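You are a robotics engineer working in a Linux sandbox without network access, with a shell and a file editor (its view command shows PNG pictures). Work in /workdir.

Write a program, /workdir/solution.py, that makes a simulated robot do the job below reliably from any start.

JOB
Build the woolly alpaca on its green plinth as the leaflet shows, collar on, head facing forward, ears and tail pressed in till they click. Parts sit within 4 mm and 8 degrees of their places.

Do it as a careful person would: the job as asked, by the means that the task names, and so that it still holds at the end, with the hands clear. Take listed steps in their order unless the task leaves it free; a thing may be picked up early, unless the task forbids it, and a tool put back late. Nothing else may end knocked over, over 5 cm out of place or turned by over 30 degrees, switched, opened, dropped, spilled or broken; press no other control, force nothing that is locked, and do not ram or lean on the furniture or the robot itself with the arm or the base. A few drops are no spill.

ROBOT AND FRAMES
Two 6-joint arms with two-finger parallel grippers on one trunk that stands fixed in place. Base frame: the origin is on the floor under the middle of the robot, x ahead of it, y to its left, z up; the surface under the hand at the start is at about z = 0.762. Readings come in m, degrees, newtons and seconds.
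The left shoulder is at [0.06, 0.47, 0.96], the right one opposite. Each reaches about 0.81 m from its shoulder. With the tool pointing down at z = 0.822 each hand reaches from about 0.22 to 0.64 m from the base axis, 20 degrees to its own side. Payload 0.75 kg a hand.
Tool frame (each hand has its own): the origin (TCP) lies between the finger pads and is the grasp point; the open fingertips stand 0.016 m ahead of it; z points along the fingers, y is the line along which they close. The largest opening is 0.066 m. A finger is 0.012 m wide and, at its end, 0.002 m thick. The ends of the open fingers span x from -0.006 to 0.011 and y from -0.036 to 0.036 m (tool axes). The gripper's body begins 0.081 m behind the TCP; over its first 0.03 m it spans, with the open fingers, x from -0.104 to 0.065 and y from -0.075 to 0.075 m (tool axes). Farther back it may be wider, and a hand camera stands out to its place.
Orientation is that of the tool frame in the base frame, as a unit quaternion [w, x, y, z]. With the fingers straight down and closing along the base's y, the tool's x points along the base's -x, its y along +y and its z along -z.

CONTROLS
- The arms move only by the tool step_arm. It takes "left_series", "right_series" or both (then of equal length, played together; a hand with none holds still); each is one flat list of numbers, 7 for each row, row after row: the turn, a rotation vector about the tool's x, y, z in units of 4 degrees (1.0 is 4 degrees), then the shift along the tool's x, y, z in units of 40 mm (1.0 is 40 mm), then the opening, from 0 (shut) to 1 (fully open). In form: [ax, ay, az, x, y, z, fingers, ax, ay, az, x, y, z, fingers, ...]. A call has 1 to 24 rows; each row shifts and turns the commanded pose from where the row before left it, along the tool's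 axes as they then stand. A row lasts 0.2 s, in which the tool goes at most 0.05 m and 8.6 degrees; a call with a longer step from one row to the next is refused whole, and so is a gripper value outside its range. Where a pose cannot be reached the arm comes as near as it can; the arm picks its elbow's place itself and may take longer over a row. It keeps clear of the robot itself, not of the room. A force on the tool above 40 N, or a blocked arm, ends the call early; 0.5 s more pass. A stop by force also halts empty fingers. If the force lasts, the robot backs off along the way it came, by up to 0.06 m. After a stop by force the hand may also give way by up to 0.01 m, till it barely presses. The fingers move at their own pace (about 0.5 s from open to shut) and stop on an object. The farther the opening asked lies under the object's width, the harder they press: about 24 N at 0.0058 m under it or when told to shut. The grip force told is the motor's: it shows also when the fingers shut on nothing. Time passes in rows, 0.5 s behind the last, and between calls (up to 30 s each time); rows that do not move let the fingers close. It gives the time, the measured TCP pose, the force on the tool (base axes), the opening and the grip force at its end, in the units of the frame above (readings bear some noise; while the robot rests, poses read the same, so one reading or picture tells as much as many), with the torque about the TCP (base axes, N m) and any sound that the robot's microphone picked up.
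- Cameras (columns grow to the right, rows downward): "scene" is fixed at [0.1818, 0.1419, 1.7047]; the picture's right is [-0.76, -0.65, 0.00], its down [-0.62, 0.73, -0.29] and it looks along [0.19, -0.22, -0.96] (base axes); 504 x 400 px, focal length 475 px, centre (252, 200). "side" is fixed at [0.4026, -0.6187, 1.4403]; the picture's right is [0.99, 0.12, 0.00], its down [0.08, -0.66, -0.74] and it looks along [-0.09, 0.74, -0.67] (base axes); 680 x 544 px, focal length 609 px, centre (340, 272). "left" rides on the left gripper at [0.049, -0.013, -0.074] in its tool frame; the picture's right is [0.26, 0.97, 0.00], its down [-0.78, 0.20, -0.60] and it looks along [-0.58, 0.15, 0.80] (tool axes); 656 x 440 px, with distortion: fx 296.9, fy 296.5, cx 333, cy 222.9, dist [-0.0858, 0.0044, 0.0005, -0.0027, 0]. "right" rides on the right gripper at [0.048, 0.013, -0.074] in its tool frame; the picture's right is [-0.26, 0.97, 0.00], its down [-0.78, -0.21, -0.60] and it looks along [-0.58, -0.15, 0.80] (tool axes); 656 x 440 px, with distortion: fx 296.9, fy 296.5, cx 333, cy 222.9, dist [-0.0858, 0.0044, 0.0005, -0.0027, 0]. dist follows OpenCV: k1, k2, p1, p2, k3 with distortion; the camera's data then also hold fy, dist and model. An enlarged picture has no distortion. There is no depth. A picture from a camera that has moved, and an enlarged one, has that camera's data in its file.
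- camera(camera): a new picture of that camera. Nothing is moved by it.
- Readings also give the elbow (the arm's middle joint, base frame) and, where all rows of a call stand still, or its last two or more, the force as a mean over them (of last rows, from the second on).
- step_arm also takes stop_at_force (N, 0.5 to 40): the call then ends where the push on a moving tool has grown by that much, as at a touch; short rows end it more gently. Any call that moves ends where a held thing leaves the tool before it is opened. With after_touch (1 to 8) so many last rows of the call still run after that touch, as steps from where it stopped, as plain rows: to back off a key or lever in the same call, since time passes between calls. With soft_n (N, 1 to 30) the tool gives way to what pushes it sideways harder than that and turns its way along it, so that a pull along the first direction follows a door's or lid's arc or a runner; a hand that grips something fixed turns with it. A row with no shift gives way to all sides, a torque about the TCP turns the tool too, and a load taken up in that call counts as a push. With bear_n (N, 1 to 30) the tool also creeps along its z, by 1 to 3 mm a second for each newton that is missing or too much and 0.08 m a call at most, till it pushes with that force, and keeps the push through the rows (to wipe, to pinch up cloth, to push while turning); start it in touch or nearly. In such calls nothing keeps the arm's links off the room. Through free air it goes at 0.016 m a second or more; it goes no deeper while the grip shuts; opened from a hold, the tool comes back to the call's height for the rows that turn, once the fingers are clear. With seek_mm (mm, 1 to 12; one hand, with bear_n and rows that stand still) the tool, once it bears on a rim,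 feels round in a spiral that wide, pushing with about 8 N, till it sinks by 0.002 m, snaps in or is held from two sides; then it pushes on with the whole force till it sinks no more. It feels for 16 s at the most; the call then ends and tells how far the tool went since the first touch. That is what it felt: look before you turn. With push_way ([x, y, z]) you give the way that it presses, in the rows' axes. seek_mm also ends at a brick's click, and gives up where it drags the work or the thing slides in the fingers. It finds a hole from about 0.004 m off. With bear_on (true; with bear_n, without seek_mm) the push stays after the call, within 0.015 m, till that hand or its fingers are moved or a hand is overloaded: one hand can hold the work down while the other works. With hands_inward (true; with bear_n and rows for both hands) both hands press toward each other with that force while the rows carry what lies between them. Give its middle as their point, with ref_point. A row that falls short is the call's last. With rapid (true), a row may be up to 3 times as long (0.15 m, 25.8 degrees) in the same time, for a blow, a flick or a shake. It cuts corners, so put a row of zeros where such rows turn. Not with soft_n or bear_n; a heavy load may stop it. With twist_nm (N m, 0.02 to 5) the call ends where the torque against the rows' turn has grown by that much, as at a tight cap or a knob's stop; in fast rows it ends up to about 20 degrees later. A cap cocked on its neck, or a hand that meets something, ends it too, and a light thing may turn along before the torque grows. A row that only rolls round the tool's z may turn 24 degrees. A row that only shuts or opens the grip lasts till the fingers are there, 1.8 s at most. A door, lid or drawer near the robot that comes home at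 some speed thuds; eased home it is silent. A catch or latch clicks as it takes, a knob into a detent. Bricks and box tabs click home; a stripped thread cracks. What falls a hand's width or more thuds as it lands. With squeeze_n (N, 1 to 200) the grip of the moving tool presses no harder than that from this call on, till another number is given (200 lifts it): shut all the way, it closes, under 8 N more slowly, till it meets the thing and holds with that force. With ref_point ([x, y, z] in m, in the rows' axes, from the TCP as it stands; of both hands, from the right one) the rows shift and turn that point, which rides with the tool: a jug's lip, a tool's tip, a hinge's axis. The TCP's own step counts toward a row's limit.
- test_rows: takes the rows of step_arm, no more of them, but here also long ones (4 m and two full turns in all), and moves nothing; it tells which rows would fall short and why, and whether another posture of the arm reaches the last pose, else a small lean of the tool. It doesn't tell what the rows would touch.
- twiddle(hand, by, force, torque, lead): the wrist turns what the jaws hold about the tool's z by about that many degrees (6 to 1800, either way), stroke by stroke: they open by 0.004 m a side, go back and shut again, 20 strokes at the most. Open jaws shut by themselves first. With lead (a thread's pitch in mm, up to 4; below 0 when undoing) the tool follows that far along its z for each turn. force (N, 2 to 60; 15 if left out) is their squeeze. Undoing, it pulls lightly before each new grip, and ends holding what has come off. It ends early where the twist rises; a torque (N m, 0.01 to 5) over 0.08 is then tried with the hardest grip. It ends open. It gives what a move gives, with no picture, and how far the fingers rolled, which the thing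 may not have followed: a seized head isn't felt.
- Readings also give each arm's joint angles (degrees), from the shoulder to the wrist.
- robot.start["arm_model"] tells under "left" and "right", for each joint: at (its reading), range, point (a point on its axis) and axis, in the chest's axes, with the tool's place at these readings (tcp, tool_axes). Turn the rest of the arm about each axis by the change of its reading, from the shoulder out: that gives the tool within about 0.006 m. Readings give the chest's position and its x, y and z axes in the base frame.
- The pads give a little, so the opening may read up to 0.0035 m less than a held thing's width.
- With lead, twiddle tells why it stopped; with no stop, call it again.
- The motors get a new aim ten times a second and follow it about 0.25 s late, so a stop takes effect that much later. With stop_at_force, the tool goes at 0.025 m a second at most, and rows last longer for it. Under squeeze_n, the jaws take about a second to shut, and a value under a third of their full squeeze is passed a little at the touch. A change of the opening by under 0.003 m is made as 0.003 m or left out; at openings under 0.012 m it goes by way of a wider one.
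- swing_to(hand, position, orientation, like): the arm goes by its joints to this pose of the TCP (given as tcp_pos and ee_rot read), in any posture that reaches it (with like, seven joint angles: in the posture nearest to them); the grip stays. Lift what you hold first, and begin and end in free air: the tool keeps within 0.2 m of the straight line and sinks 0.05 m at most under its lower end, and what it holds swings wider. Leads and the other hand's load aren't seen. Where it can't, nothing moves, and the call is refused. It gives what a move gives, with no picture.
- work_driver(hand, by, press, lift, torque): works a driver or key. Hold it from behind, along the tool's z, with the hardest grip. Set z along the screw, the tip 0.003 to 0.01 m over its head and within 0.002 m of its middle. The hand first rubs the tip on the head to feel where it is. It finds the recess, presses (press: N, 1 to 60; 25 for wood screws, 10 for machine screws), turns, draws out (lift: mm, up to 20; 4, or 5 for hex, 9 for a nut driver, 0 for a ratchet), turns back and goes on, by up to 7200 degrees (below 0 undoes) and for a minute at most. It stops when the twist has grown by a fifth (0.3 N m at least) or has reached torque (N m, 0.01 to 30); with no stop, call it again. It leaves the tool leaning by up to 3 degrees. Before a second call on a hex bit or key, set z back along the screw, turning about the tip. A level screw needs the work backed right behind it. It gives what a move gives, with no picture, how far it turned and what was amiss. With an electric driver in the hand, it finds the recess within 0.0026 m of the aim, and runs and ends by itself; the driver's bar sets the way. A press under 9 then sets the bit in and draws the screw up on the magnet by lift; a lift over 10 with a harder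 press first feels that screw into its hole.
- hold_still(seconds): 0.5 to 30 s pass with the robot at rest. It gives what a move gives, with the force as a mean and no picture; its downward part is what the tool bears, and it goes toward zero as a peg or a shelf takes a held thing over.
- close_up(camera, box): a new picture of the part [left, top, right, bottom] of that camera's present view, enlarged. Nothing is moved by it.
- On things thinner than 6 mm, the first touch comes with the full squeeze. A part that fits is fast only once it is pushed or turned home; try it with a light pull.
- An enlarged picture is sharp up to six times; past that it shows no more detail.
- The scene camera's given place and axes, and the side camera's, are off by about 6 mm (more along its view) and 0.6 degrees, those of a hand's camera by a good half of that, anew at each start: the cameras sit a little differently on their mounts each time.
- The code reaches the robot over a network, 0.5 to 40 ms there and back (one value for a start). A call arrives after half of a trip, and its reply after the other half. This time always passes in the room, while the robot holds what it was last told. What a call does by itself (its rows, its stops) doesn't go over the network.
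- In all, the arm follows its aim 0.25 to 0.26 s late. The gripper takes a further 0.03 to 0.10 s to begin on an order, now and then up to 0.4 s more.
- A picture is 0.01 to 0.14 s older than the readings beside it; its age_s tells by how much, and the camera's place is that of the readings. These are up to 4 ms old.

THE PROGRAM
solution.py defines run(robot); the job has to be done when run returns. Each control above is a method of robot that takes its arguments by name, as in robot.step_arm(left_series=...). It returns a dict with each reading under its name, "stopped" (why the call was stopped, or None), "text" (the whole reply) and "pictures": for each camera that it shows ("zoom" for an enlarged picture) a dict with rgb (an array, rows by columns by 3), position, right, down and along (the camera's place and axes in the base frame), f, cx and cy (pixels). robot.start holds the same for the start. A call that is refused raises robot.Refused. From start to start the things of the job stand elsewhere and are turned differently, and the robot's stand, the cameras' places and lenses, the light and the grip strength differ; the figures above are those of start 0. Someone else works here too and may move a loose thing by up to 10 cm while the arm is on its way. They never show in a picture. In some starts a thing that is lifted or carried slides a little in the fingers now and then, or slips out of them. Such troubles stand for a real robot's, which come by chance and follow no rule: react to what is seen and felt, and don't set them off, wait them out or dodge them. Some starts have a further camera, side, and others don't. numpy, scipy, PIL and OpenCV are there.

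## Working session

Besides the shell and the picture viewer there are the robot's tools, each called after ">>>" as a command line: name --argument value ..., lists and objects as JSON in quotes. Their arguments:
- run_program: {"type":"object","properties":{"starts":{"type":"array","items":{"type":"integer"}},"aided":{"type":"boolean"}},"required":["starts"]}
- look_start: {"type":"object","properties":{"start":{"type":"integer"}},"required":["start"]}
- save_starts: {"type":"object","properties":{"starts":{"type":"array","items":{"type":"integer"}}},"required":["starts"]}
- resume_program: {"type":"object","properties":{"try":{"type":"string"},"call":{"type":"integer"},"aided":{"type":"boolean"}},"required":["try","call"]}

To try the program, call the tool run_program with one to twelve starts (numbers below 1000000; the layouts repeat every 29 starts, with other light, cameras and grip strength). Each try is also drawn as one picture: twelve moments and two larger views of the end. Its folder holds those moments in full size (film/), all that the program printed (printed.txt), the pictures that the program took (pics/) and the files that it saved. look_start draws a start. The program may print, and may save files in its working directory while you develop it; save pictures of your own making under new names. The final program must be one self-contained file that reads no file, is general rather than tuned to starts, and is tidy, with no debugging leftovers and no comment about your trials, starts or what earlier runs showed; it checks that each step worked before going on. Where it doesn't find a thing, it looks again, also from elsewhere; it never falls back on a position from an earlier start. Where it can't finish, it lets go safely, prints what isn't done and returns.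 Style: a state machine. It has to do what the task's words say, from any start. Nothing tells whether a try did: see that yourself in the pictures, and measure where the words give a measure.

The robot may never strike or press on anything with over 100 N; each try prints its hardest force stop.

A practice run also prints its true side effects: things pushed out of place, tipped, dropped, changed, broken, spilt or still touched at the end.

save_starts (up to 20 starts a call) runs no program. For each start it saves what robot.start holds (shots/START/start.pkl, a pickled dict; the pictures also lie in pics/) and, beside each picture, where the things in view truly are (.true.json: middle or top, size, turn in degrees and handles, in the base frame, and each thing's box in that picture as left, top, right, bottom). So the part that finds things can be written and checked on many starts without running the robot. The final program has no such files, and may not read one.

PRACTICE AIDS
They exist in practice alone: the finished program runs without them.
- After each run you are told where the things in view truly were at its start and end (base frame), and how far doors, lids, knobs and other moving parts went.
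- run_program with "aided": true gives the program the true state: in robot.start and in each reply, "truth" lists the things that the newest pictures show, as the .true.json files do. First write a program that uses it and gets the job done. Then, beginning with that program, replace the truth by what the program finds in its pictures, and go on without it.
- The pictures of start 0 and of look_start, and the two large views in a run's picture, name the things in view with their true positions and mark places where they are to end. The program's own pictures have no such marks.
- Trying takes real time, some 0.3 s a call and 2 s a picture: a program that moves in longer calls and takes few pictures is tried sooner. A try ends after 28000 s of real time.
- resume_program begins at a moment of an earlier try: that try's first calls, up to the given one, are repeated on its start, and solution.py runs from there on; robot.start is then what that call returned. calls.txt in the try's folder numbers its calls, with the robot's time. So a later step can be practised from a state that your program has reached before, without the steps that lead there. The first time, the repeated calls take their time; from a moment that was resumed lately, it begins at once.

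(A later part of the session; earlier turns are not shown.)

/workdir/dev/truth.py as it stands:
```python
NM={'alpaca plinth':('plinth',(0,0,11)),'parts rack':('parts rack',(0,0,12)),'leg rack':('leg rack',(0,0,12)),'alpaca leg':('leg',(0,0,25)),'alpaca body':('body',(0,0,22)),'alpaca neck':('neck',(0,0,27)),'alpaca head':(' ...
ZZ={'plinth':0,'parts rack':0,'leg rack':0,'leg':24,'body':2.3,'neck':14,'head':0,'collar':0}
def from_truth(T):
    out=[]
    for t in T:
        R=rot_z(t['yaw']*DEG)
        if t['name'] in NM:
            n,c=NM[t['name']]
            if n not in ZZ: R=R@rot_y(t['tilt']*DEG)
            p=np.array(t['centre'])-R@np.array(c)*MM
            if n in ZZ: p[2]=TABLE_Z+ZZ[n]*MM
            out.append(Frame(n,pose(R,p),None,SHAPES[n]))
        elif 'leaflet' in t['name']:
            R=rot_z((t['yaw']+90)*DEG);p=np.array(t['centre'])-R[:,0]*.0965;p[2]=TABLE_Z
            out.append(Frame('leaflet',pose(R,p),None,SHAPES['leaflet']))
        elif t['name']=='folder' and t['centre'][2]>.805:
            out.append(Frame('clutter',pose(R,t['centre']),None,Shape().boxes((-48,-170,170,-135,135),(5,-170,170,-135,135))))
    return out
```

View /workdir/runs/033_start158/film.png

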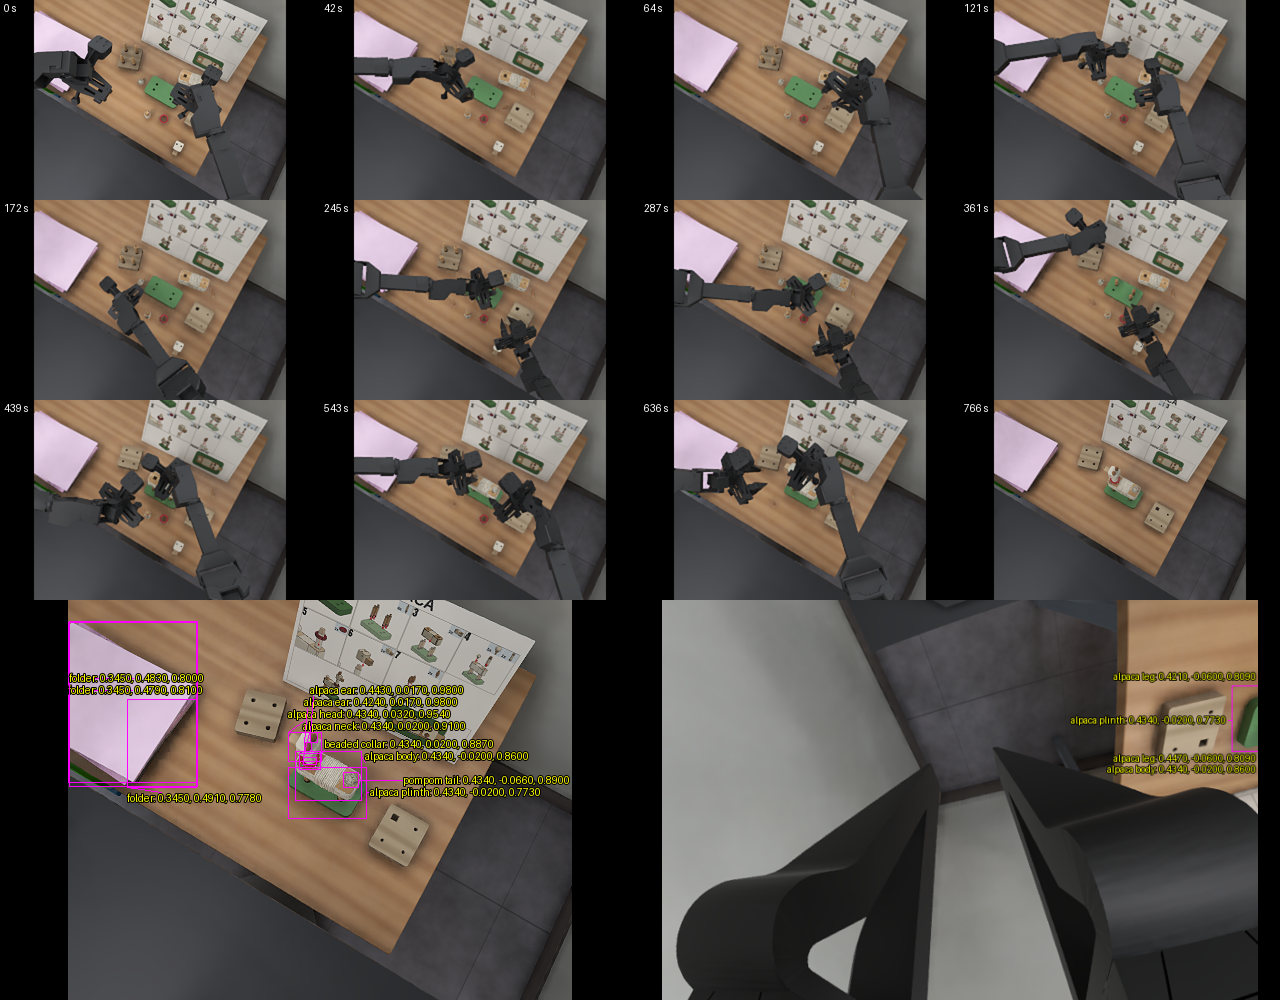

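View /workdir/start0/pics/000_side.png

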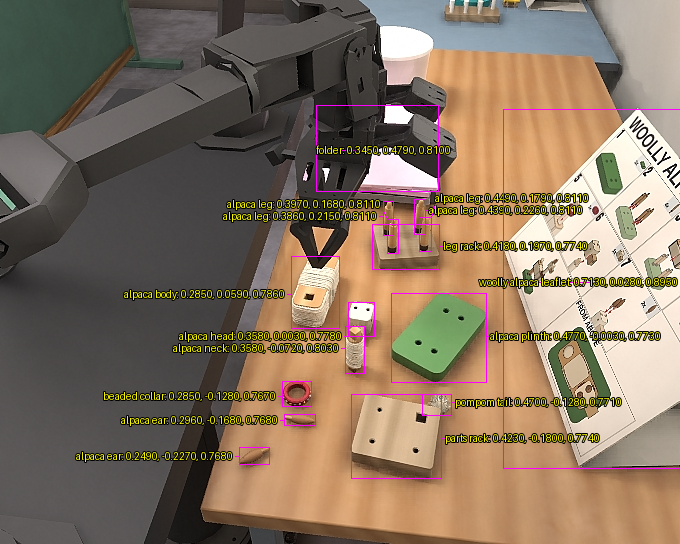

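```bash
cd /workdir && cp solution.py old/final_033.py && for d in runs/033_*; do echo $d $(wc -c < $d/printed.txt); done; sed -n 1,200p src/c_parts.py
```

```text
runs/033_start154 0
runs/033_start155 0
runs/033_start156 0
runs/033_start157 0
runs/033_start158 0
runs/033_start159 0
runs/033_start160 0
runs/033_start161 0


# ----------------------------------------------------------------------------------------------
# The kit. Each part's origin lies on the face that it sits on, z up, x toward the alpaca's nose.
# ----------------------------------------------------------------------------------------------

LEG_HOLES = [(x, y, 22.0) for x in (40.0, -40.0) for y in (13.0, -13.0)]
RACK_HOLES = [(x, y, 24.0) for x in (24.0, -24.0) for y in (27.0, -27.0)]
EAR_HOLES = [(-5.0, y, 32.0) for y in (9.5, -9.5)]
NECK_HOLE, TAIL_HOLE = (40.0, 0.0, 44.0), (-46.0, 0.0, 44.0)
LEG_LENGTH, NECK_LENGTH = 55.0, 56.0

# The leaflet's steps: the part, what it goes onto, and where.
STEPS = [("leg", "plinth", LEG_HOLES), ("body", "plinth", [(0, 0, 22 + LEG_LENGTH)]), ("tail", "body", [TAIL_HOLE]),
         ("neck", "body", [NECK_HOLE]), ("collar", "body", [NECK_HOLE]), ("head", "neck", [(0, 0, NECK_LENGTH)]),
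         ("ear", "head", EAR_HOLES)]
Seat = namedtuple("Seat", "name base local")


def seats_on(name, base, holes):
    """The seats for a kind of part. The body fits its legs either way round."""
    return [Seat(name, base, pose(rot_z(turn), np.array(hole) * MM))
            for hole in holes for turn in ((0, math.pi) if name == "body" else (0,))]


def slab(half_x, half_y, radius, height):
    return Shape().solid([(z, half_x - 0.25, half_y - 0.25, radius) for z in (0.25, height - 0.25)], creases=(1,))


def plinth_shape():
    shape = slab(75, 42, 13.8, 22)
    for place in LEG_HOLES:
        shape.hole(*place, 4.1, 0.9)
    return shape.paint(GREEN, [(x, y, 22) for x in (-64, 0, 64) for y in (-32, 0, 32)])


def parts_rack_shape():
    shape = slab(45, 50, 4.2, 24)
    for place, half in zip(RACK_HOLES, (3.3, 2.9, 6.4, 2.9)):
        shape.hole(*place, half, 1.1, square=half > 6)
    return shape


def leg_shape():
    return (Shape().solid([(-15, 2.4), (-13, 4), (0, 4)], unseen=(2,))
            .solid([(0, 7.25), (11, 7.25)], creases=(1,))
            .solid([(11, 6.85), (LEG_LENGTH, 6.85)], creases=(1,), unseen=(0,))
            .solid([(LEG_LENGTH, 4), (63.5, 4), (65.5, 2.4)], unseen=(0,))
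            .paint(WOOD, circle(6.9, 25, 4) + circle(6.9, 45, 4)))


def body_shape():
    shape, band = Shape(), pose(rot_y(math.pi / 2), (0, 0, 22))
    for x, y, _ in LEG_HOLES:
        shape.hole(x, y, 0, 4.1, 0.9, below=True)
    return (shape.solid([(z, 59.8, 21.7, 11) for z in (0.3, 43.8)], creases=(1,), unseen=(0,), tolerance=0.2)
            .solid([(z, 62, 23.9, 12.5) for z in (1.5, 40.5)], cue=HUE_EDGE, tolerance=0.7)
            .solid([(x, 24.2, 25.2, 4) for x in (-27.5, 17.5)], band, cue=HUE_EDGE, tolerance=0.7)
            .hole(*NECK_HOLE, 6.15, 0.9, square=True).hole(*TAIL_HOLE, 3.05, 0.9)
            .paint(WHITE, [(x, y, z) for x in (-20, 10) for y, z in ((0, 46.5), (25.5, 22), (-25.5, 22), (0, -2.5))])
            .paint(WOOD, [(x, y, z) for x in (-36, 26) for y in (-12, 12) for z in (0, 44)]))


def neck_shape():
    return (Shape().solid([(z, 5.8, 5.8, 0) for z in (-14, 0)], unseen=(1,), tolerance=0.15)
            .solid([(0, 11), (NECK_LENGTH, 11)], creases=(1,))
            .solid([(3, 12.05), (54, 12.05)], cue=HUE_EDGE, tolerance=0.5)
            .solid([(z, 5.8, 5.8, 0) for z in (NECK_LENGTH, 68)], creases=(1,), tolerance=0.15)
            .paint(WHITE, circle(12.2, 28)).paint(WOOD, [(0, 0, 68.2), (0, 0, -14.2)]))


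def head_shape():
    skull = [(z, 18 - d, 17 - d, 6.8 - d) for z, d in ((0, 0.6), (1.5, 0), (30.3, 0), (31.7, 0.5))]
    muzzle = [(z, 10.5 - d, 10 - d, 5.2 - d) for z, d in ((0, 2.5), (1, 1), (3.5, 0), (16, 0), (18.5, 1), (19.5, 2.5))]
    shape = Shape().solid(skull, creases=(3,), tolerance=0.3).solid(muzzle, pose(p=(26.5, 0, 0)), tolerance=0.4)
    for place in EAR_HOLES:
        shape.hole(*place, 2.55, 0.8)
    shape.hole(0, 0, 0, 6.15, 0.9, square=True, below=True)
    return shape.paint(WHITE, circle(6, 32, 2) + circle(12, 32, 2) + circle(12, 0, 4) + circle(18, 22, 4)[1:])


def ear_shape():
    return (Shape().solid([(-10, 1.7), (-9.2, 2.45), (0, 2.45)], unseen=(2,))
            .solid([(0, 4.5), (6, 5.95), (12, 6.2), (18, 5.5), (24, 4), (30, 1)], creases=(0,))
            .paint(WOOD, circle(6, 6, 5) + circle(5.6, 18, 5)))


def tail_shape():
    pompom = [(15.4 - 12.3 * math.cos(a), 12.3 * math.sin(a)) for a in np.linspace(0.15, math.pi - 0.15, 10)]
    return (Shape().solid([(-12, 2.2), (-11.2, 2.95), (0, 2.95)], unseen=(2,))
            .solid([(0, 5.2), (5, 5.2)], creases=(0,), unseen=(1,))
            .solid(pompom, cue=HUE_EDGE, tolerance=0.9)
            .paint(WHITE, circle(12.4, 15.4) + circle(8.8, 24.2, 5) + circle(8.8, 6.6, 5)))


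def collar_shape():
    shape = Shape().solid([(0, 17.2), (1.3, 18.4), (9.7, 18.4), (11, 17.2)], cue=HUE_EDGE, tolerance=0.3)
    rim = ring_points([(10.6, 12.8)], 8, None)[0]
    top = np.broadcast_to(UP, rim.shape)
    shape.add_edges(rim, np.roll(rim, -1, axis=0), top, top, True, ANY_EDGE, 0.4)
    shape.pieces = []
    for k in range(6):
        shape.block([(z, 2.2, 8, 0) for z in (0.5, 10.5)], pose(rot_z(k * math.pi / 3)) @ pose(p=(14.2, 0, 0)))
    return shape.paint(RED, circle(15, 11))


def leaflet_shape():
    """The leaning sheet; its origin is the middle of its front foot, x away from the reader."""
    shape = Shape()
    for low in np.arange(-210, 210, 105):
        shape.boxes((0, 0, 193, low, low + 105), (265, 149, 155, low, low + 105))
    rim = np.array([(34, 210, 60), (0, 210, 0), (0, -210, 0), (34, -210, 60)]) * MM
    face = np.broadcast_to(unit((-265, 0, 150)), (3, 3))
    shape.add_edges(rim[:-1], rim[1:], face, face, True, ANY_EDGE, 0.8)
    along = np.linspace(-200, 200, 9)
    return shape.paint(WHITE, [(4, y, 8) for y in along]).paint(WOOD, [(-9, y, 0) for y in along])


SHAPES = {"plinth": plinth_shape(), "leg rack": slab(45, 50, 4.2, 24), "parts rack": parts_rack_shape(),
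          "leg": leg_shape(), "body": body_shape(), "neck": neck_shape(), "head": head_shape(),
          "ear": ear_shape(), "tail": tail_shape(), "collar": collar_shape(), "leaflet": leaflet_shape()}


def hub(thing):
    """The point, in its own frame, that a thing is best told by and turned about."""
    return np.array(HANDLING[thing.name].grip) * MM if thing.name in HANDLING else np.zeros(3)


def middle(thing):
    return apply(thing.world, (thing.shape.corners.min(0) + thing.shape.corners.max(0)) / 2)


def resting(thing, roll, pitch, yaw, spot):
    """The thing's pose when it rests on the table with its hub over the spot."""
    R = rot_z(yaw) @ rot_y(pitch * DEG) @ rot_x(roll * DEG)
    return pose(R, (*(spot[:2] - (R @ hub(thing))[:2]), TABLE_Z - (thing.shape.corners @ R[2]).min()))


# How each thing can rest on the table, the usual way first: rolled about x and pitched about y by these degrees,
# and alike again after a turn of so many.
RESTS = {
    "leaflet": [(0, 0, 360)], "plinth": [(0, 0, 180)], "parts rack": [(0, 0, 360)], "leg rack": [(0, 0, 180)],
    "body": [(0, 0, 360), (90, 0, 360), (-90, 0, 360), (180, 0, 360)],
    "head": [(0, 0, 360), (90, 0, 360), (-90, 0, 360), (180, 0, 360), (0, -90, 360)],
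    "collar": [(0, 0, 1)], "neck": [(0, 0, 90), (0, 90, 360)], "leg": [(0, 90, 360)],
    "tail": [(0, 69, 360), (0, 105, 360), (0, 20, 360)], "ear": [(0, 90, 360), (0, 70, 360), (0, 110, 360)],
}

# How each part is handled (millimetres and degrees).
#   grip, width: where the fingers take it, and how wide it is there; spins: from how many sides they can;
#   depth: how far the fingertips reach past the grip; tilt: the best angle of the fingers to its axis;
#   turns: in how many ways it fits its seat; travel: how far it slides into its seat;
#   mouth: how far above its seat it has to be lined up; entry: the point that leads;
#   wriggle: how far it may be turned to and fro where it sticks.
Handling = namedtuple("Handling", "grip width spins depth tilt turns travel mouth entry wriggle")
HANDLING = {
    "leg": Handling((0, 0, 40), 13.7, 24, 11, 45, 24, 15, 15, (0, 0, -15), 5),
    "body": Handling((0, 0, 31), 50.5, 2, 10, 15, 1, 10.5, 10.5, (0, 0, 0), 1),
    "tail": Handling((0, 0, 15), 24.6, 24, 9, 55, 24, 12, 12, (0, 0, -12), 4),
    "neck": Handling((0, 0, 36), 24.1, 24, 11, 45, 4, 14, 14, (0, 0, -14), 9),
    "collar": Handling((0, 0, 8), 38.0, 24, 8, 25, 24, 68, 60, (0, 0, 0), 6),
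    "head": Handling((2, 0, 19), 34.0, 2, 9, 25, 1, 12, 12, (0, 0, 0), 7),
    "ear": Handling((0, 0, 13), 12.4, 24, 6, 65, 24, 10, 10, (0, 0, -10), 4),
}

# Further ways to pinch a part, good enough to move it: the middle, the width and the line of closing.
# A round part that lies is taken with its x pointing up.
OTHER_PINCHES = {
    "ear": [((0, 0, z), width, rot_z(a * DEG) @ (0, 1, 0))
            for z, width in ((11, 12.4), (4, 12.0), (21, 11.0), (-6, 4.9)) for a in (0, 14, -14, 26, -26)]
    + [((0, y, 10), 40.0, rot_x(a * DEG) @ UP)
       for y, a in ((0, 0), (3, 0), (-3, 0), (2, 9), (2, -9), (-2, 9), (-2, -9))],
    "tail": [((0, 0, 15), 24.6, rot_z(a * DEG) @ rot_y(b * DEG) @ UP)
             for a in range(0, 360, 20) for b in (38, 48, 60, 75)] + [((0, 0, 15), 24.6, (0, 1, 0))],
    "leg": [((0, 0, 28), 13.7, (0, 1, 0))],
    "neck": [((0, 0, 28), 24.1, (0, 1, 0))],
    "head": [((9.5, 0, 11), 55.0, (1, 0, 0)), ((0, 0, 3), 34.0, (0, 1, 0))]
    + [((0, y, 16), 32.0, UP) for y in (13, -13)],
    "body": [((-5, 0, 7), 50.5, (0, 1, 0))] + [((-5, y, 22), 48.5, UP) for y in (18, -18)],
}
```

```bash
cd /workdir && cat src/e_plan.py
```

```text
# ----------------------------------------------------------------------------------------------
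# Planning: grasps, ways through the air, and places to watch from
# ----------------------------------------------------------------------------------------------

STAND = Frame("stand", shape=Shape().boxes((700, 60, 172, -620, 620), (838, 60, 172, -620, 620)))
ROOM = 0.03
TIP_CORNERS = np.array([(x, y, 16.0) for x in (-1.5, 8.7) for y in (-1, 1)]) * MM
SHUT_TIPS = np.vstack([tip.cloud(4.5) for tip, _ in FINGER_SHAPES.values()])
FOLDED = np.radians([(-35, -43, 0, 0, 0, 0), (0, 0, 124, 0, 0, 0)])
TILTS = np.arange(-105, 106, 7.5) * DEG

Hold = namedtuple("Hold", "pose grip width")
Grasp = namedtuple("Grasp", "arm hold opening angles hover")
Setting = namedtuple("Setting", "seat turn opening angles hover")
TABLE = Frame("table")


@lru_cache(maxsize=64)
def hand_points(palm, opening):
    """Points on a hand (tool frame), and the room that each wants around it."""
    parts = [(palm.cloud(15), 7 * MM)]
    for side, (tip, root) in FINGER_SHAPES.items():
        offset = np.array([0, side * opening / 2, 0])
        parts += [(tip.cloud(4.5) + offset, 0.0), (root.cloud(10) + offset, 2.5 * MM)]
    return np.vstack([p for p, _ in parts]), np.concatenate([np.full(len(p), room) for p, room in parts])


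def clearance(arm, angles, opening, solids, load=None, tips=True):
    """The room left around the arm at these readings; load is points of a held part in the tool frame."""
    points, wanted = hand_points(arm.tool.shape, round(opening, 3))
    if load is not None:
        points, wanted = np.vstack([points, load]), np.concatenate([wanted, np.zeros(len(load))])
    _, fore, tool, _ = arm.linkage.links(angles + arm.linkage.errors)
    forearm = apply(arm.shoulder.local @ fore, FOREARM_SHAPE.cloud(35))
    points = np.vstack([apply(arm.shoulder.local @ tool @ arm.tool.local, points), forearm])
    wanted = np.concatenate([wanted, np.full(len(forearm), 10 * MM)])
    height = points[:, 2] - TABLE_Z - wanted
    if not tips:
        height = height[wanted > 0]
    return min((solids.distances(points, ROOM + 10 * MM) - wanted).min(), height.min(), ROOM)


def posture_cost(angles):
    """Grows toward the stretched arm, the straight wrist and the far-rolled forearm."""
    _, _, elbow, roll, pitch, spin = np.abs(angles) / DEG
    if elbow < 23 or pitch < 9 or spin > 168:
        return math.inf
    return (max(50 - elbow, 0) / 20) ** 2 + (max(28 - pitch, 0) / 13) ** 2 + (roll / 75) ** 2 + 0.3 * (spin / 180) ** 2


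def stretch_cost(angles):
    """An arm that is almost straight moves too coarsely to fit a part."""
    return np.clip((33 - angles[2] / DEG) / 2.5, 0, 2.7) ** 2


def best_posture(arm, T):
    """The cost and the readings of the best posture for T; those in which the arm has failed before cost more."""
    options = [(posture_cost(q) + 1.5 * sum(np.abs(q - failed).max() < 12 * DEG for failed in arm.failures), q)
               for q in arm.postures(T)]
    return min(options, key=lambda pair: pair[0], default=(math.inf, None))


def crowding(room):
    return math.inf if room < 0.6 * MM else 3 * max(1 - room / (7 * MM), 0) ** 2


def way_out(arm, T, angles, opening, solids, least, load=None, way=UP):
    """The least room on the straight way out from T, and the readings where the hand is well clear."""
    room, hover = ROOM, None
    for rise in np.arange(0, least + 0.065, 0.011):
        angles = arm.posture_near(shifted(T, rise * way), angles)
        if angles is None or angles[2] < 17 * DEG:
            break
        here = clearance(arm, angles, opening, solids, load if rise >= least else None, tips=rise > 0)
        room = min(room, here)
        if room < -2.5 * MM:
            break
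        if rise >= least:
            hover = angles
            if here > 14 * MM:
                break
    return (room, hover) if hover is not None else (-math.inf, None)


def seat_pose(seat, turn=0.0):
    return seat.base.world @ seat.local @ pose(rot_z(turn))


def lowest_tip(T, width):
    """How high above the table the lower of the fingertips is, opened around something that wide."""
    return apply(T, TIP_CORNERS * (1, (width / 2 + 5), 1))[:, 2].min() - TABLE_Z


def make_hold(place, R, grip, width, depth, least=2.0):
    """The hold, with the tool turned by R, of a part that is at the place; None if the table keeps the fingertips
    from reaching the least depth."""
    grip, downward = np.array(grip) * MM, -(place[:3, :3] @ R)[2, 2]
    spare = lowest_tip(place @ pose(R, grip - R @ FINGERTIP), width) - 1.5 * MM
    depth = min(depth * MM, spare / max(downward, 0.05))
    if depth < least * MM or downward < -0.1:
        return None
    return Hold(pose(R, grip - R @ (FINGERTIP - (0.12 * depth, 0, depth))), grip, width)


def tilt_cost(handling, tilt):
    return ((abs(tilt) / DEG - handling.tilt) / 30) ** 2 + min(max(-tilt / (20 * DEG), 0), 1.5)


def usual_holds(part):
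    """The holds in which a part is set into the alpaca: cost, a key for those that are alike there, and hold."""
    handling, upward = HANDLING[part.name], part.world[2, :3]
    spins = [(k * 2 * math.pi / handling.spins, 0.0) for k in range(handling.spins)]
    if handling.spins > 4 and abs(upward[2]) < 0.8:
        spins = [(heading(upward) + side + lean * DEG, (lean / 12) ** 2)
                 for side in (0, math.pi) for lean in (0, 10, -10, 20, -20, 30, -30)]
    for (spin, lean_cost), tilt in itertools.product(spins, TILTS):
        hold = make_hold(part.world, rot_z(spin) @ rot_y(-tilt) @ DOWN, handling.grip, handling.width, handling.depth)
        if hold:
            yield tilt_cost(handling, tilt) + lean_cost, (tilt, spin * (handling.turns <= 4)), hold


def moving_holds(part):
    """The holds in which a part can be moved about on the table, likewise."""
    R = part.world[:3, :3]
    found = [(0.3 * cost + max(1 + (R @ hold.pose[:3, 2])[2], 0), hold) for cost, _, hold in usual_holds(part)]
    level = rot_z(heading(R[2]) * (part.name in ROUND + ("neck",) and abs(R[2, 2]) < 0.98))
    for (grip, width, line), side in itertools.product(OTHER_PINCHES.get(part.name, ()), (1, -1)):
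        closing, depth = side * level @ line, HANDLING[part.name].depth
        down = unit((R[2] @ closing) * closing - R[2])
        for tilt in np.arange(-48, 49, 6) * DEG if abs(R[2] @ closing) < 0.5 else ():
            turned = np.c_[cross(closing, down), closing, down] @ rot_y(tilt)
            hold = make_hold(part.world, turned, level @ grip, width, depth, 0.5)
            found.append((2.2 + tilt ** 2 + 2 * closing[2] ** 2 + 3 * (R[2] @ closing) ** 2 + 3 / width, hold))
    return [(cost, key, hold) for key, (cost, hold) in enumerate(found) if hold]


def righting_rolls(part):
    """For a body or head that has rolled over: how it is stood on an edge, to fall a quarter turn toward upright."""
    upward = part.world[2, :3]
    if part.name not in ("body", "head") or abs(upward[1]) < 0.7 and upward[2] > -0.7:
        return []
    return [125, -125] if upward[2] <= -0.7 else [math.copysign(35, upward[1])]


def toppled(part):
    """The rest into which a part falls that stands on an edge."""
    T, corners = part.world, apply(part.world, part.shape.corners)
    roll, edge = math.atan2(T[2, 1], T[2, 2]), corners[np.argmin(corners[:, 2])]
    fall = wrap(roll, math.pi / 2)
    spot = edge + rot_exp(-fall * T[:3, 0]) @ (apply(T, hub(part)) - edge)
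    return resting(part, (roll - fall) / DEG, 0, heading(T[:3, 0]), spot)


class Planner:
    """Weighs the ways to take one part and set it into a seat, among things that stand still.
    With leeway it makes do with that much less room than usual; with less than none, its grasps have some to spare."""

    def __init__(self, part, things, arms, leeway=0.0):
        self.part, self.handling, self.arms, self.leeway = part, HANDLING[part.name], arms, leeway
        self.held = any(arm.held is part for arm in arms)
        self.others, self.grasps = [t for t in things if t is not part], {}
        self.around, self.all = Solids(self.others + [STAND]), Solids(self.others + [STAND, part])

    def try_grasp(self, arm, hold, angles):
        best, T = (math.inf, None), self.part.world @ hold.pose
        for gap in (11, 7, 4.5, 2.5):
            opening = min((hold.width + 2 * gap) * MM, FULL_OPENING)
            floor = crowding(gap * MM + self.leeway) + 0.02 * (11 - gap)
            if floor >= best[0]:
                break
            room, hover = way_out(arm, T, angles, opening, self.all, 0.03)
            cost = max(crowding(room + self.leeway), floor)
            if cost < best[0]:
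                best = cost, Grasp(arm, hold, opening, angles, hover)
        return best

    def tool_for(self, hold, seat, turn):
        """Where the tool lets go of the part; one that has shifted in the fingers may be let go a little high."""
        return shifted(seat_pose(seat, turn) @ hold.pose, self.held * (6 if seat.base is TABLE else 2.5) * MM * UP)

    def try_setting(self, arm, hold, seat, turn, angles):
        best, T = (math.inf, None), self.tool_for(hold, seat, turn)
        load = apply(inverse(hold.pose), self.part.shape.cloud(6))
        least = 0.02 if seat.base is TABLE else (self.handling.travel + 8) * MM
        for gap in (5, 2.5):
            opening = min((hold.width + 2 * gap) * MM, FULL_OPENING)
            room, hover = way_out(arm, T, angles, opening, self.around, least, load)
            if seat.name == "edge":
                room = min(room, way_out(arm, T, angles, opening, self.around, 0.04, way=-T[:3, 2])[0])
            cost = crowding(room + max(self.leeway, 0)) + 0.15 * (5 - gap)
            if hover is not None and seat.base is not TABLE:
                cost += stretch_cost(hover)
            if cost < best[0]:
                best = cost, Setting(seat, turn, opening, angles, hover)
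            if room > 5 * MM:
                break
        return best

    def turns(self, arm, hold, seats):
        """The reachable ways to have the part in a seat, with their postures' costs."""
        found = []
        for seat, turn in itertools.product(seats, np.arange(self.handling.turns) * 2 * math.pi / self.handling.turns):
            T = self.tool_for(hold, seat, turn)
            cost, angles = best_posture(arm, T)
            spare = lowest_tip(T, hold.width) if cost < 8 else 0
            if spare > 0:
                found.append((cost + self.held * max(2 - spare / (3.5 * MM), 0), seat, turn, angles))
        return sorted(found, key=lambda option: option[0])

    def setting(self, arm, hold, seats, limit=math.inf):
        """The cost and the best setting of the part held so."""
        best = limit, None
        for cost, seat, turn, angles in self.turns(arm, hold, seats):
            if cost >= best[0]:
                break
            extra, setting = self.try_setting(arm, hold, seat, turn, angles)
            if cost + extra < best[0]:
                best = cost + extra, setting
        return best

    def reachable(self, holds):
        """The holds that an arm reaches, cheapest first."""
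        found = []
        for (wish, key, hold), arm in itertools.product(holds, self.arms):
            cost, angles = best_posture(arm, self.part.world @ hold.pose)
            if cost < 8:
                found.append((0.6 * cost + wish, arm, key, hold, angles))
        return sorted(found, key=lambda option: option[0])

    def plan(self, holds, seats, limit):
        """The cost, grasp and setting of the best way; the last two are None if none is under the limit."""
        best, least = (limit, None, None), {}
        for cost, arm, key, hold, angles in holds:
            if cost + least.get((arm, key), 0) >= best[0]:
                continue
            if (arm, id(hold)) not in self.grasps:
                self.grasps[arm, id(hold)] = self.try_grasp(arm, hold, angles)
            extra, grasp = self.grasps[arm, id(hold)]
            if cost + extra + least.get((arm, key), 0) < best[0]:
                least[arm, key], setting = self.setting(arm, hold, seats, best[0] - cost - extra)
                if setting:
                    best = cost + extra + least[arm, key], grasp, setting
        return best

    def direct(self, seats, limit=12.0):
        self.grasps = {}
        return self.plan(self.reachable(usual_holds(self.part)), seats, limit)

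    def easiest(self, limit):
        """The cost of the easiest way to lift the part, or the limit."""
        for cost, arm, _, hold, angles in self.reachable(moving_holds(self.part)):
            if cost < limit:
                limit = min(limit, cost + self.try_grasp(arm, hold, angles)[0])
        return limit

    def suitable(self, seats):
        """The holds that suit a seat wherever the part lies now: cost, arm and hold."""
        found, handling = [], self.handling
        for arm, tilt in itertools.product(self.arms, TILTS[::2]):
            for spin in (0, math.pi):
                hold = make_hold(pose(p=2 * UP), rot_z(spin) @ rot_y(-tilt) @ DOWN, *handling[:2], handling.depth)
                if hold and (spin == 0 or handling.turns == 1):
                    cost = tilt_cost(handling, tilt)
                    cost += self.setting(arm, hold, seats, 8 - cost)[0]
                if hold and cost < 7.99:
                    found.append((cost, arm, hold))
        return found

    def put_down(self, arm, hold, spots):
        """A setting on the table for the part as it is held, in its usual rest if that can be."""
        for roll, pitch, _ in RESTS[self.part.name]:
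            seats = [Seat("table", TABLE, resting(self.part, roll, pitch, yaw * DEG, spot))
                     for _, spot in spots for yaw in range(0, 360, 30)]
            for k in range(0, len(seats), 12):
                setting = self.setting(arm, hold, seats[k:k + 12], 8)[1]
                if setting:
                    return setting
        return None

    def onward(self, place, suitable):
        """The cost of taking the part on from the place in one of the suitable holds."""
        planner = Planner(Frame(self.part.name, place, shape=self.part.shape), self.others, self.arms, self.leeway)
        ways, best = [], math.inf
        for wish, arm, hold in suitable:
            lowered = make_hold(place, hold.pose[:3, :3], *self.handling[:2], self.handling.depth)
            if lowered and (place @ hold.pose)[2, 2] < -0.65:
                cost, angles = best_posture(arm, place @ lowered.pose)
                ways.append((wish + 0.6 * cost, arm, lowered, angles))
        for cost, arm, hold, angles in sorted(ways, key=lambda way: way[0])[:6]:
            if cost < min(best, 8):
                best = min(best, cost + planner.try_grasp(arm, hold, angles)[0])
        return best

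    def detour(self, seats, spots, later=None):
        """The best way to set the part down at one of the spots, so that it can go on to a seat from there:
        now, or among the things that a later planner knows."""
        later = later or self
        suitable, stops = later.suitable(seats), []
        for (spot_cost, spot), yaw in itertools.product(spots, np.arange(0, 360, 15) * DEG):
            place = resting(self.part, *RESTS[self.part.name][0][:2], yaw, spot)
            cost = spot_cost + (later.onward(place, suitable) if seats else 0)
            edges = [Seat("edge", TABLE, resting(self.part, roll, 0, yaw, spot)) for roll in righting_rolls(self.part)]
            stops += [(min(cost, spot_cost + 4), seat) for seat in edges] or [(cost, Seat("table", TABLE, place))]
        self.grasps = {}
        holds, best = self.reachable(moving_holds(self.part)), (16.0, None, None)
        for onward, seat in sorted(stops, key=lambda pair: pair[0])[:300 if righting_rolls(self.part) else 60]:
            if 1.5 * onward < best[0] - 0.7:
                cost, grasp, setting = self.plan(holds, [seat], best[0] - 0.7 - 1.5 * onward)
                best = (cost + 1.5 * onward, grasp, setting) if grasp else best
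        return best


class Shover(Planner):
    """Weighs the ways to push a part that no grasp reaches, with shut fingertips, to where there is more room."""

    def crowded(self, shift):
        """How hemmed in the part is once it is shifted so: by anything beside it, and by tall things nearby."""
        points, spot = apply(self.part.world, self.part.shape.cloud(6)) + shift, middle(self.part) + shift
        return (4 - self.around.distances(points, 0.02).min() / 0.01
                - self.around.distances((spot + 0.11 * UP)[None], 0.1)[0] / 0.05)

    def slides(self, way):
        """The lengths by which the part can slide that way, amid the kit and no nearer to anything than it is."""
        points = apply(self.part.world, self.part.shape.cloud(4))
        least = self.around.distances(points, 3 * MM).min() - MM
        kit = [middle(t)[:2] for t in self.others + [self.part] if t.name in HANDLING or t.name in FLAT]
        kit = np.array(kit + [(0.26, 0.0), (0.58, 0.28)])
        for length in np.arange(0.015, 0.11, 0.015):
            spot = (middle(self.part) + length * way)[:2]
            if ((spot < kit.min(0) - MM).any() or (spot > kit.max(0) + MM).any()
                    or self.around.distances(points + length * way, 3 * MM).min() < least):
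                return
            yield length

    def over_middle(self, R):
        """The shut hand, turned by R, with its fingertips at the part's middle and just above what that lies on."""
        floor = max(apply(self.part.world, self.part.shape.corners)[:, 2].min(), TABLE_Z)
        return pose(R, (*(middle(self.part) - R @ FINGERTIP)[:2], floor + 2.5 * MM - (SHUT_TIPS @ R[2]).min()))

    def behind(self, T, way):
        """T drawn back against the way till it is just clear of the part, and how far from their ends the fingers
        then touch it."""
        backs = np.arange(np.linalg.norm(np.ptp(self.part.shape.corners, axis=0)) / 2 + 0.03, 0, -0.002)
        points = apply(T, SHUT_TIPS) - backs[:, None, None] * way
        gaps = Solids([self.part]).distances(points.reshape(-1, 3), 4 * MM).reshape(points.shape[:2])
        first = np.argmax(gaps.min(1) < 3 * MM)
        return shifted(T, -(backs[first] + 2 * MM) * way), FINGERTIP[2] - SHUT_TIPS[np.argmin(gaps[first]), 2]

    def pushes(self, hands, way):
        """For each length that the part can be pushed that way, the least cost and its grasp."""
        lengths, found = list(self.slides(way)), {}
        for wish, arm, T, aside in hands if lengths else ():
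            if wish >= found.get(lengths[-1], (math.inf,))[0]:
                break
            T, touch = self.behind(shifted(T, aside * cross(UP, way)), way)
            cost, angles = best_posture(arm, T)
            if cost > 8 or touch > 0.025:
                continue
            room, hover = way_out(arm, T, angles, 0, self.all, 0.03)
            grasp = Grasp(arm, Hold(inverse(self.part.world) @ T, hub(self.part) / MM, 0), 0.0, angles, hover)
            for length in lengths if room + self.leeway > 0 else ():
                onward = arm.posture_near(shifted(T, (length + 4 * MM) * way), angles)
                if onward is None or posture_cost(onward) > 8:
                    break
                room = min(room, clearance(arm, onward, 0, self.around, tips=False))
                cost = wish + (touch / 0.015) ** 2 + crowding(room + self.leeway)
                if cost < found.get(length, (math.inf,))[0]:
                    found[length] = cost, grasp
        return found

    def shove(self):
        """The cost, grasp and setting of the best push; the last two are None if no push gives more room."""
        hands, options, best = [], [], (math.inf, None, None)
        leans = [(0, 0)] + list(itertools.product(range(15, 76, 15), range(0, 360, 30)))
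        for (lean, bearing), spin, arm in itertools.product(leans, range(0, 360, 30), self.arms):
            T = self.over_middle(rot_z(bearing * DEG) @ rot_y(lean * DEG) @ rot_z(spin * DEG) @ DOWN)
            cost, angles = best_posture(arm, T)
            if cost < 4 and clearance(arm, angles, 0, self.around, tips=False) > -0.012:
                hands += [(0.6 * cost + (lean / 70) ** 2 + abs(aside) / 4, arm, T, aside * MM) for aside in (0, 5, -5)]
        hands.sort(key=lambda hand: hand[0])
        for way in (rot_z(a * DEG)[:, 0] for a in range(0, 360, 15)):
            options += [(0.5 * cost + self.crowded(length * way) + 15 * length, length * way, grasp)
                        for length, (cost, grasp) in self.pushes(hands, way).items()]
        for cost, shift, grasp in sorted(options, key=lambda option: option[0])[:40]:
            if cost < best[0]:
                pushed = Frame(self.part.name, shifted(self.part.world, shift), shape=self.part.shape)
                taking = Planner(pushed, self.others, self.arms, -MM).easiest(7)
                if cost + taking < best[0] and (taking < 7 or self.crowded(shift) < self.crowded(0) - 0.2):
                    best = cost + taking, grasp, Setting(Seat("shove", TABLE, pushed.local), 0, 0.0, grasp.angles, None)
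        return best


def way_room(arm, path, solids, load):
    """By how much the path has more room than it should: 2 cm, or less where it nears a tight end."""
    dense = np.vstack([np.linspace(a, b, 2 + int(np.abs((b - a) * (1, 1, 1, 0.4, 0.5, 0.25)).max() / (2.5 * DEG)))
                       for a, b in zip(path, path[1:])])
    places = np.array([arm.pose_at(q)[:3, 3] for q in dense])
    gone = np.concatenate([[0], np.cumsum(np.linalg.norm(np.diff(places, axis=0), axis=1))])
    first, last = (clearance(arm, q, arm.width, solids, load) for q in (path[0], path[-1]))
    wanted = np.minimum(np.minimum(first + 0.12 * gone, last + 0.12 * (gone[-1] - gone)) - 2.5 * MM, 0.02)
    worst = ROOM
    for angles, need in zip(dense, wanted):
        worst = min(worst, clearance(arm, angles, arm.width, solids, load) - need)
        if worst < -0.025:
            break
    return worst


def find_way(arm, goal, solids, load=None):
    """A path of readings to the goal, over things if need be, and its spare room."""
    start, halfway = arm.angles, (arm.angles + goal) / 2
    paths = [[goal]]
    for shoulder, elbow, waist in ((-5, 2, 0), (-11, 7, 0), (-18, 15, 0), (-16, 4, 0), (-28, 26, 0), (-28, 12, 0),
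                                   (-30, 30, -15), (-42, 38, -8), (-50, 36, -20)):
        lift = np.radians([waist, shoulder, elbow, 0, 0, 0])
        vias = ([halfway], [0.8 * start + 0.2 * goal], [0.2 * start + 0.8 * goal], [start, goal])
        paths += [[np.clip(q + lift, np.minimum(q, FOLDED[0]), np.maximum(q, FOLDED[1])) for q in via] + [goal]
                  for via in vias]
    best = None, -math.inf
    for path in paths:
        room = way_room(arm, [start] + path, solids, load)
        if room > best[1]:
            best = path, room
        if room >= 0:
            break
    return best


def viewing_pose(arm, target, bearing, elevation, distance, roll=0.0):
    """The tool's pose that has the target in the clear part of its camera's picture, seen along the bearing."""
    sight = rot_z(bearing) @ rot_y(elevation) @ np.array([1.0, 0, 0])
    frame = rot_z(bearing) @ rot_y(elevation - math.pi / 2) @ DOWN @ rot_z(roll)
    mount = arm.camera.local
    R = frame @ rot_between(mount[:3, :3] @ unit((0, -0.36, 1)), UP)
    return pose(R, target - distance * sight - R @ mount[:3, 3])
```

```bash
cd /workdir && cat dev/t2.py; cat dev/rs.py; cat dev/s.sh; grep -v '   n \| settle ' runs/032_start169/trace.txt | grep -i 'STATE\|state' | head -5; wc -l runs/032_start169/trace.txt
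```

```text
exec(open('/workdir/dev/rs.py').read())
import sys
r=restore(32,169,int(sys.argv[1]))
print(type(r),len(r))
job,w=r[0],r[1] if isinstance(r[1],Workplace) else r[0].place
for a in w.arms: a.set_angles(PARKED)
for t in w.things: print(t.name,(middle(t)/MM).round(),round(heading(t.world[:3,2 if t.name=='ear' else 0])/DEG),t.parent and t.parent.name)
ear=[t for t in w.named('ear') if t.parent is None][0]
for lee in (2,4,6,10):
    P=Planner(ear,w.things,w.arms,lee*MM)
    H=P.reachable(moving_holds(ear))
    rooms=[]
    for cost,arm,_,hold,angles in H:
        if lee==2: rooms.append((round(way_out(arm,ear.world@hold.pose,angles,(hold.width+5)*MM,P.all,.03)[0]/MM,1),round(clearance(arm,angles,(hold.width+5)*MM,P.all,tips=False)/MM,1),arm.hand,round(cost,1),hold.width,np.degrees(angles).round().tolist(),(ear.world@hold.pose)[:3,2].round(2).tolist()))
    if lee==2:
        print(len(H))
        for x in sorted(rooms,key=lambda x:-x[1])[:10]: print(x)
    t=time.process_time();c,g,s=Shover(ear,w.things,w.arms,lee*MM).shove()
    print(lee,'easiest',P.easiest(20),'shove',c,g and (g.arm.hand,((s.seat.local-ear.world)[:3,3]/MM).round()),round(time.process_time()-t))
exec(open('/workdir/dev/meas.py').read());exec(open('/workdir/dev/truth.py').read());import time
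U=np.repeat([MM,DEG],3)
class R0:
    Refused=Exception
    def __init__(s,n): s.start=pickle.load(open(f'/workdir/shots/{n%29}/start.pkl','rb'))
def restore(run,start,n):
    d=pickle.load(open(f'/workdir/runs/{run:03d}_start{start}/ov/{n:04d}.pkl','rb'));job=Job(R0(start));w=job.place
    F={}
    for i in d['kit']: F[i]=[t for t in w.kit if t.name==d['frames'][i][0] and t not in F.values()][0]
    for a,arm in zip(d['arms'],w.arms):
        for k in ('tool','camera','linkage','shoulder'): F[a[k]]=getattr(arm,k)
    F[d['overhead']]=w.overhead
    w.belief.slots={};w.belief.covariance=d['cov'].copy()
    for i,(name,par,local,reading,errors,slot) in enumerate(d['frames']):
        if i not in F: continue
        f=F[i];f.local=local;f.parent=F.get(par) if par is not None else None
        if reading is not None: f.reading,f.errors=reading,errors
        if slot is not None: w.belief.slots[f]=slot
    for a,arm in zip(d['arms'],w.arms):
        arm.set_angles(arm.angles);arm.width=arm.opening=a['width'];arm.held=F.get(a['held'])
        for finger,side in zip(arm.fingers,(1,1,-1,-1)): finger.local=pose(p=(0,side*arm.width/2,0))
    w.lost={F[i] for i in d['lost']};w.calibrated=set(w.arms)
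    for k,c in enumerate(d['clutter']):
        s=Shape();s.pieces.append(convex_piece(c.reshape(-1,3)));w.clutter.append(Frame('clutter' if k<len(d['clutter'])-4 else 'unseen',shape=s))
    shots=[Shot(dict(l,rgb=cv2.imdecode(j,1)[:,:,::-1]),F[c]) for l,c,j in d['shots']]
    for t in w.kit:
        if t.parent is not None and t.parent.name not in('tool','leg rack'):
            name,base,holes=[s for s in STEPS if s[0]==t.name][0]
            job.seated[t]=min(seats_on(name,t.parent,holes),key=lambda s:norm((s.local-t.local).ravel()*np.tile([1,1,1,100],4)))
    job.truth=d['truth']
    return job,w,shots,[F[i] for i in d['targets']]
def ov(w,shot,sc=1,crop=False): return overlay(shot,[t for t in w.things if len(t.shape.edges)],w.blockers(),sc,crop)
def snaps(run,start): return [int(f[-8:-4]) for f in sorted(glob.glob(f'/workdir/runs/{run:03d}_start{start}/ov/*.pkl'))]
#!/bin/bash
# summary of a run:  s.sh 015 [pattern]
for d in $(ls -d /workdir/runs/$1_start* | sort -V); do python3 - $d <<'P'
import sys,re
d=sys.argv[1];o=[]
for l in open(d+'/trace.txt'):
    m=re.match(r'\[(\d+)\] (.*)',l)
    if not m: o.append(l.strip()[:150]);continue
    n,t=m.groups();w=t.split()
    if w[0]=='PLAN': o.append('|%s %s%s%s'%(n,w[1],w[2][0].upper(),'>T' if w[4]=='table' else ''))
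    elif w[0]=='RESULT': o.append(('ok' if w[2]=='True' else 'BAD')+('' if w[-1]=='0' else 'm'+w[-1]))
    elif w[0]=='==' and w[1] in('SURVEY','RECOVER','GIVE_UP','INSPECT') and n!='0': o.append(w[1][:4]+n)
    elif w[0] in('HALTED','REFUSED','CRASH'): o.append(t[:70])
    elif w[0]=='REPLY': o.append(w[1] if w[2]=='None' else t[:80])
    elif w[0] in('locate','lock') and 'False' in t and 'no-'+w[1] not in o[-4:]: o.append('no-'+w[1])
    elif w[0]=='END': o.append('END%s w%d c%d'%(n,float(w[2]),float(w[4])))
print(d.split('/')[-1],' '.join(o))
P
cat $d/printed.txt | head -3
done
819 runs/032_start169/trace.txt
```

```bash
cd /workdir && bash dev/s.sh 032 | cut -c1-900; awk -F'[][]' '$2>=470 && $2<=640' runs/032_start169/trace.txt | grep -v '   n \| settle ' | cut -c1-190 | head -150
```

```text
032_start136 SURV44 |57 earL>T |61 earR>T |94 legL ok |135 legL ok |191 legL ok |229 legL ok |273 bodyL ok |311 tailR snap ok |362 neckR ok |404 collarL ok |455 headR>T |487 headL ok |522 earL snap ok |573 earR snap ok INSP635 END642 w1346 c219
032_start144 |45 earR>T |81 legL ok |124 legL okm1 |194 legL ok |230 legL ok |277 bodyL ok |316 tailR snap okm1 |368 neckR ok |410 collarR ok SURV457 |472 headL>T |511 headL ok |545 earR snap ok |599 earR snap ok INSP661 END668 w1388 c246
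032_start149 |49 legR ok |89 legL ok |145 legR ok |193 legL ok |236 bodyL ok |275 tailR snap ok |319 neckR ok |363 collarR ok |412 headL ok |451 earR snap ok |496 earL snap ok INSP556 END562 w1087 c140
032_start150 |43 legL ok |86 legR ok |136 legL ok |187 legL ok |239 bodyR ok |279 tailR>T |314 tailR snap ok |370 neckL ok |414 collarR ok |464 headR okm1 |530 earR snap ok |587 earL snap ok INSP645 END651 w1205 c152
032_start151 |43 legR ok |82 legL ok |127 legL ok |171 legL ok |219 bodyR ok |264 tailL snap ok |310 neckL ok |362 collarR ok |405 headR ok |437 earR snap ok |486 earR>T |519 earL snap ok INSP571 END577 w1236 c207
032_start152 no-ear |55 legL ok |103 legL ok |148 legL ok |191 legL ok |236 bodyL ok |272 tailR SURV274 no-tail |290 tailR snap ok |338 neckR ok |375 collarR ok |422 headL ok |460 earR snap ok |513 earR snap ok INSP565 END572 w1149 c161
032_start153 |45 headL>T |75 legR ok |121 legR ok |160 legL ok |203 legL ok |243 bodyR ok |285 tailR snap ok |328 neckR ok |373 collarR ok |417 headR ok |452 earR snap ok |506 earR snap ok INSP555 END561 w1152 c176
032_start169 |42 legL ok |94 legL ok |141 legL ok |182 legL ok |230 bodyL ok |267 tailR snap ok |318 neckL ok |360 collarR ok |410 headL okm1 |466 earL snap okm1 |526 earL SURV528 SURV544 HALTED something is in the way RECO568 SURV572 SURV605 RECO638 SURV642 SURV677 SURV692 SURV706 SURV720 SURV734 SURV748 SURV762 SURV776 SURV790 SURV804 SURV818 GIVE832 END832 w1443 c280
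Not done: ear
[471] study [471] *ear=0.83 [ 0.   0.1  0.  -0.   0.   0. ] 0.0s
[475] == TAKE
[476] grip 0.00 10.90
[479] study [479] *ear=0.86 [-0.1 -0.2  0.8  0.  -0.   0.1] 0.0s
[479] == CARRY
[480] travel right [ 43.   7.  92.   9.  36. -13.] err [-0.  -0.2  0.3  0.2  0.1 -0.1] 0.0s
[481] travel left [ 46.  28.  93.  -5. -23.   6.] err [-0.  -0.2  0.4 -0.2 -0.2  0.1] 0.4s
[481] == ALIGN
[483] study [482, 483] *ear=0.87 [ 0.  -0.4  0.   0.   0.  -0. ] [-0.1 -0.7  0.7 -0.   0.1 -0. ] 0.0s
[487] study [486, 487] *ear=0.84 [-0.  -0.1  0.   0.  -0.  -0.2] [ 0.3 -0.1 -0.1 -0.1 -0.1  0. ] 0.0s
[488] == INSERT
[494] == ALIGN
[496] study [495, 496] *ear=0.85 [-0. -0.  0.  0. -0.  0.] [-0.2  0.1 -0.1  0.  -0.1  0. ] 0.1s
[499] study [498, 499] *ear=0.86 [ 0. -0.  0.  0. -0. -0.] [ 0.1 -0.1  0.   0.  -0.   0. ] 0.0s
[500] == INSERT
[511] == PRESS
[512] grip 22.40 21.80
[516] grip 0.00 7.80
[519] REPLY snap None
[520] == RELEASE
[521] grip 22.40 22.90
[524] == CHECK
[526] study [525, 526] *ear=0.97 [-0.1 -0.6  0.  -0.  -0.   0.1] [-0.  -0.7  0.4 -0.2 -0.   0.3] 0.0s
[526] RESULT ear True [0.1 0.  0.4] 0.23 click True misses 1
[526] == CHOOSE
[526] PLAN ear left to ear [-5. 10. 32.] tilt 60 open 34 w 12 0.0s
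[526] == REACH
[527] travel left [ 25.  62.  41.  31.  67. 107.] err [-0.1 -0.1  0.1  0.4 -0.3 -0.6] 0.1s
[528] study [528] *ear=0.14 [13.5 -5.6  0.   0.   0.  -8.5] 0.2s
[528] study [528] *ear=0.41 [12.5 12.7  0.   0.   0.   0.2] 0.3s
[528] study [528] *ear=0.36 [10.6  5.1  0.  -0.  -0.   5.6] 0.3s
[528] == SURVEY
[544] study [544] *plinth=0.96 *leg rack=0.78 *parts rack=0.86 [ 0.2  0.9 -0.   0.  -0.   0. ] [ 0.4  0.6 -0.   0.  -0.   0.1] 0.0s
[544] socket ear False
[544] locate ear 3 0.67 True [650.  73. 768.] tilt 90
[544] == CHOOSE
[544] == SURVEY
[558] study [558] *plinth=0.97 *leg rack=0.81 *parts rack=0.87 *ear=0.58 [ 0.   0.1 -0.  -0.  -0.   0. ] [-0.   0.2  0.   0.  -0.   0.4] 0.5s
[558] == CHOOSE
[558] == EXAMINE
[558] == CHOOSE
[558] SHOVE ear left [650.  76. 768.] [-15.   0.   0.] [ 0.61 -0.35 -0.71] 9.9s
[558] == SHOVE
[559] grip 0.00 0.00
[560] travel left [32. 58. 43. -2. 35. 36.] err [ 0.1  0.1 -0.  -0.2  0.3  0.3] 0.1s
[561] study [561] *ear=0.56 [ 1.8  4.3  0.  -0.  -0.   4.9] 0.2s
[561] study [561] *ear=0.60 [-0.1 -0.1  0.   0.   0.  -0.3] 0.2s
[561] study [561] *ear=0.83 [0.6 5.9 0.  0.  0.  2.7] 0.1s
[568] HALTED something is in the way
[568] == RECOVER
[572] == SURVEY
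[587] study [587] *plinth=0.97 *leg rack=0.80 *parts rack=0.87 *ear=0.56 [ 0.3  0.3  0.  -0.  -0.   0. ] [-0.1 -0.1  0.   0.  -0.  -0. ] 0.5s
[587] == CHOOSE
[587] SHOVE ear left [653.  80. 768.] [ -8. -13.   0.] [ 0.61 -0.35 -0.71] 9.6s
[587] == SHOVE
[588] grip 0.00 0.00
[589] travel left [30. 57. 56.  0. 23. 33.] err [-0.  -0.3  0.8 -0.4 -0.1  0.4] 0.0s
[590] study [590] *ear=0.81 [ 0.1  0.4  0.  -0.   0.  -0.1] 0.0s
[605] == SURVEY
[620] study [620] *plinth=0.97 *leg rack=0.81 *parts rack=0.87 [ 0.  0. -0. -0. -0. -0.] [-0. -0. -0. -0. -0.  0.] 0.1s
[620] socket ear False
[620] locate ear 3 0.73 True [651.  76. 768.] tilt 90
[620] == CHOOSE
[620] SHOVE ear left [652.  73. 768.] [-14.   4.   0.] [ 0.61 -0.35 -0.71] 13.7s
[620] == SHOVE
[621] grip 0.00 0.00
[622] travel left [33. 59. 41. -2. 36. 36.] err [-0.   1.3 -2.1 -0.5  1.1  0.4] 0.1s
[623] study [623] *ear=0.62 [ 5.9 -1.1 -0.   0.1  0.1  5. ] 0.3s
[623] study [623] *ear=0.66 [-0.   0.1  0.   0.   0.   0.3] 0.3s
[623] study [623] *ear=0.57 [-2.6  0.3  0.   0.  -0.   8.8] 0.2s
[638] == RECOVER
```

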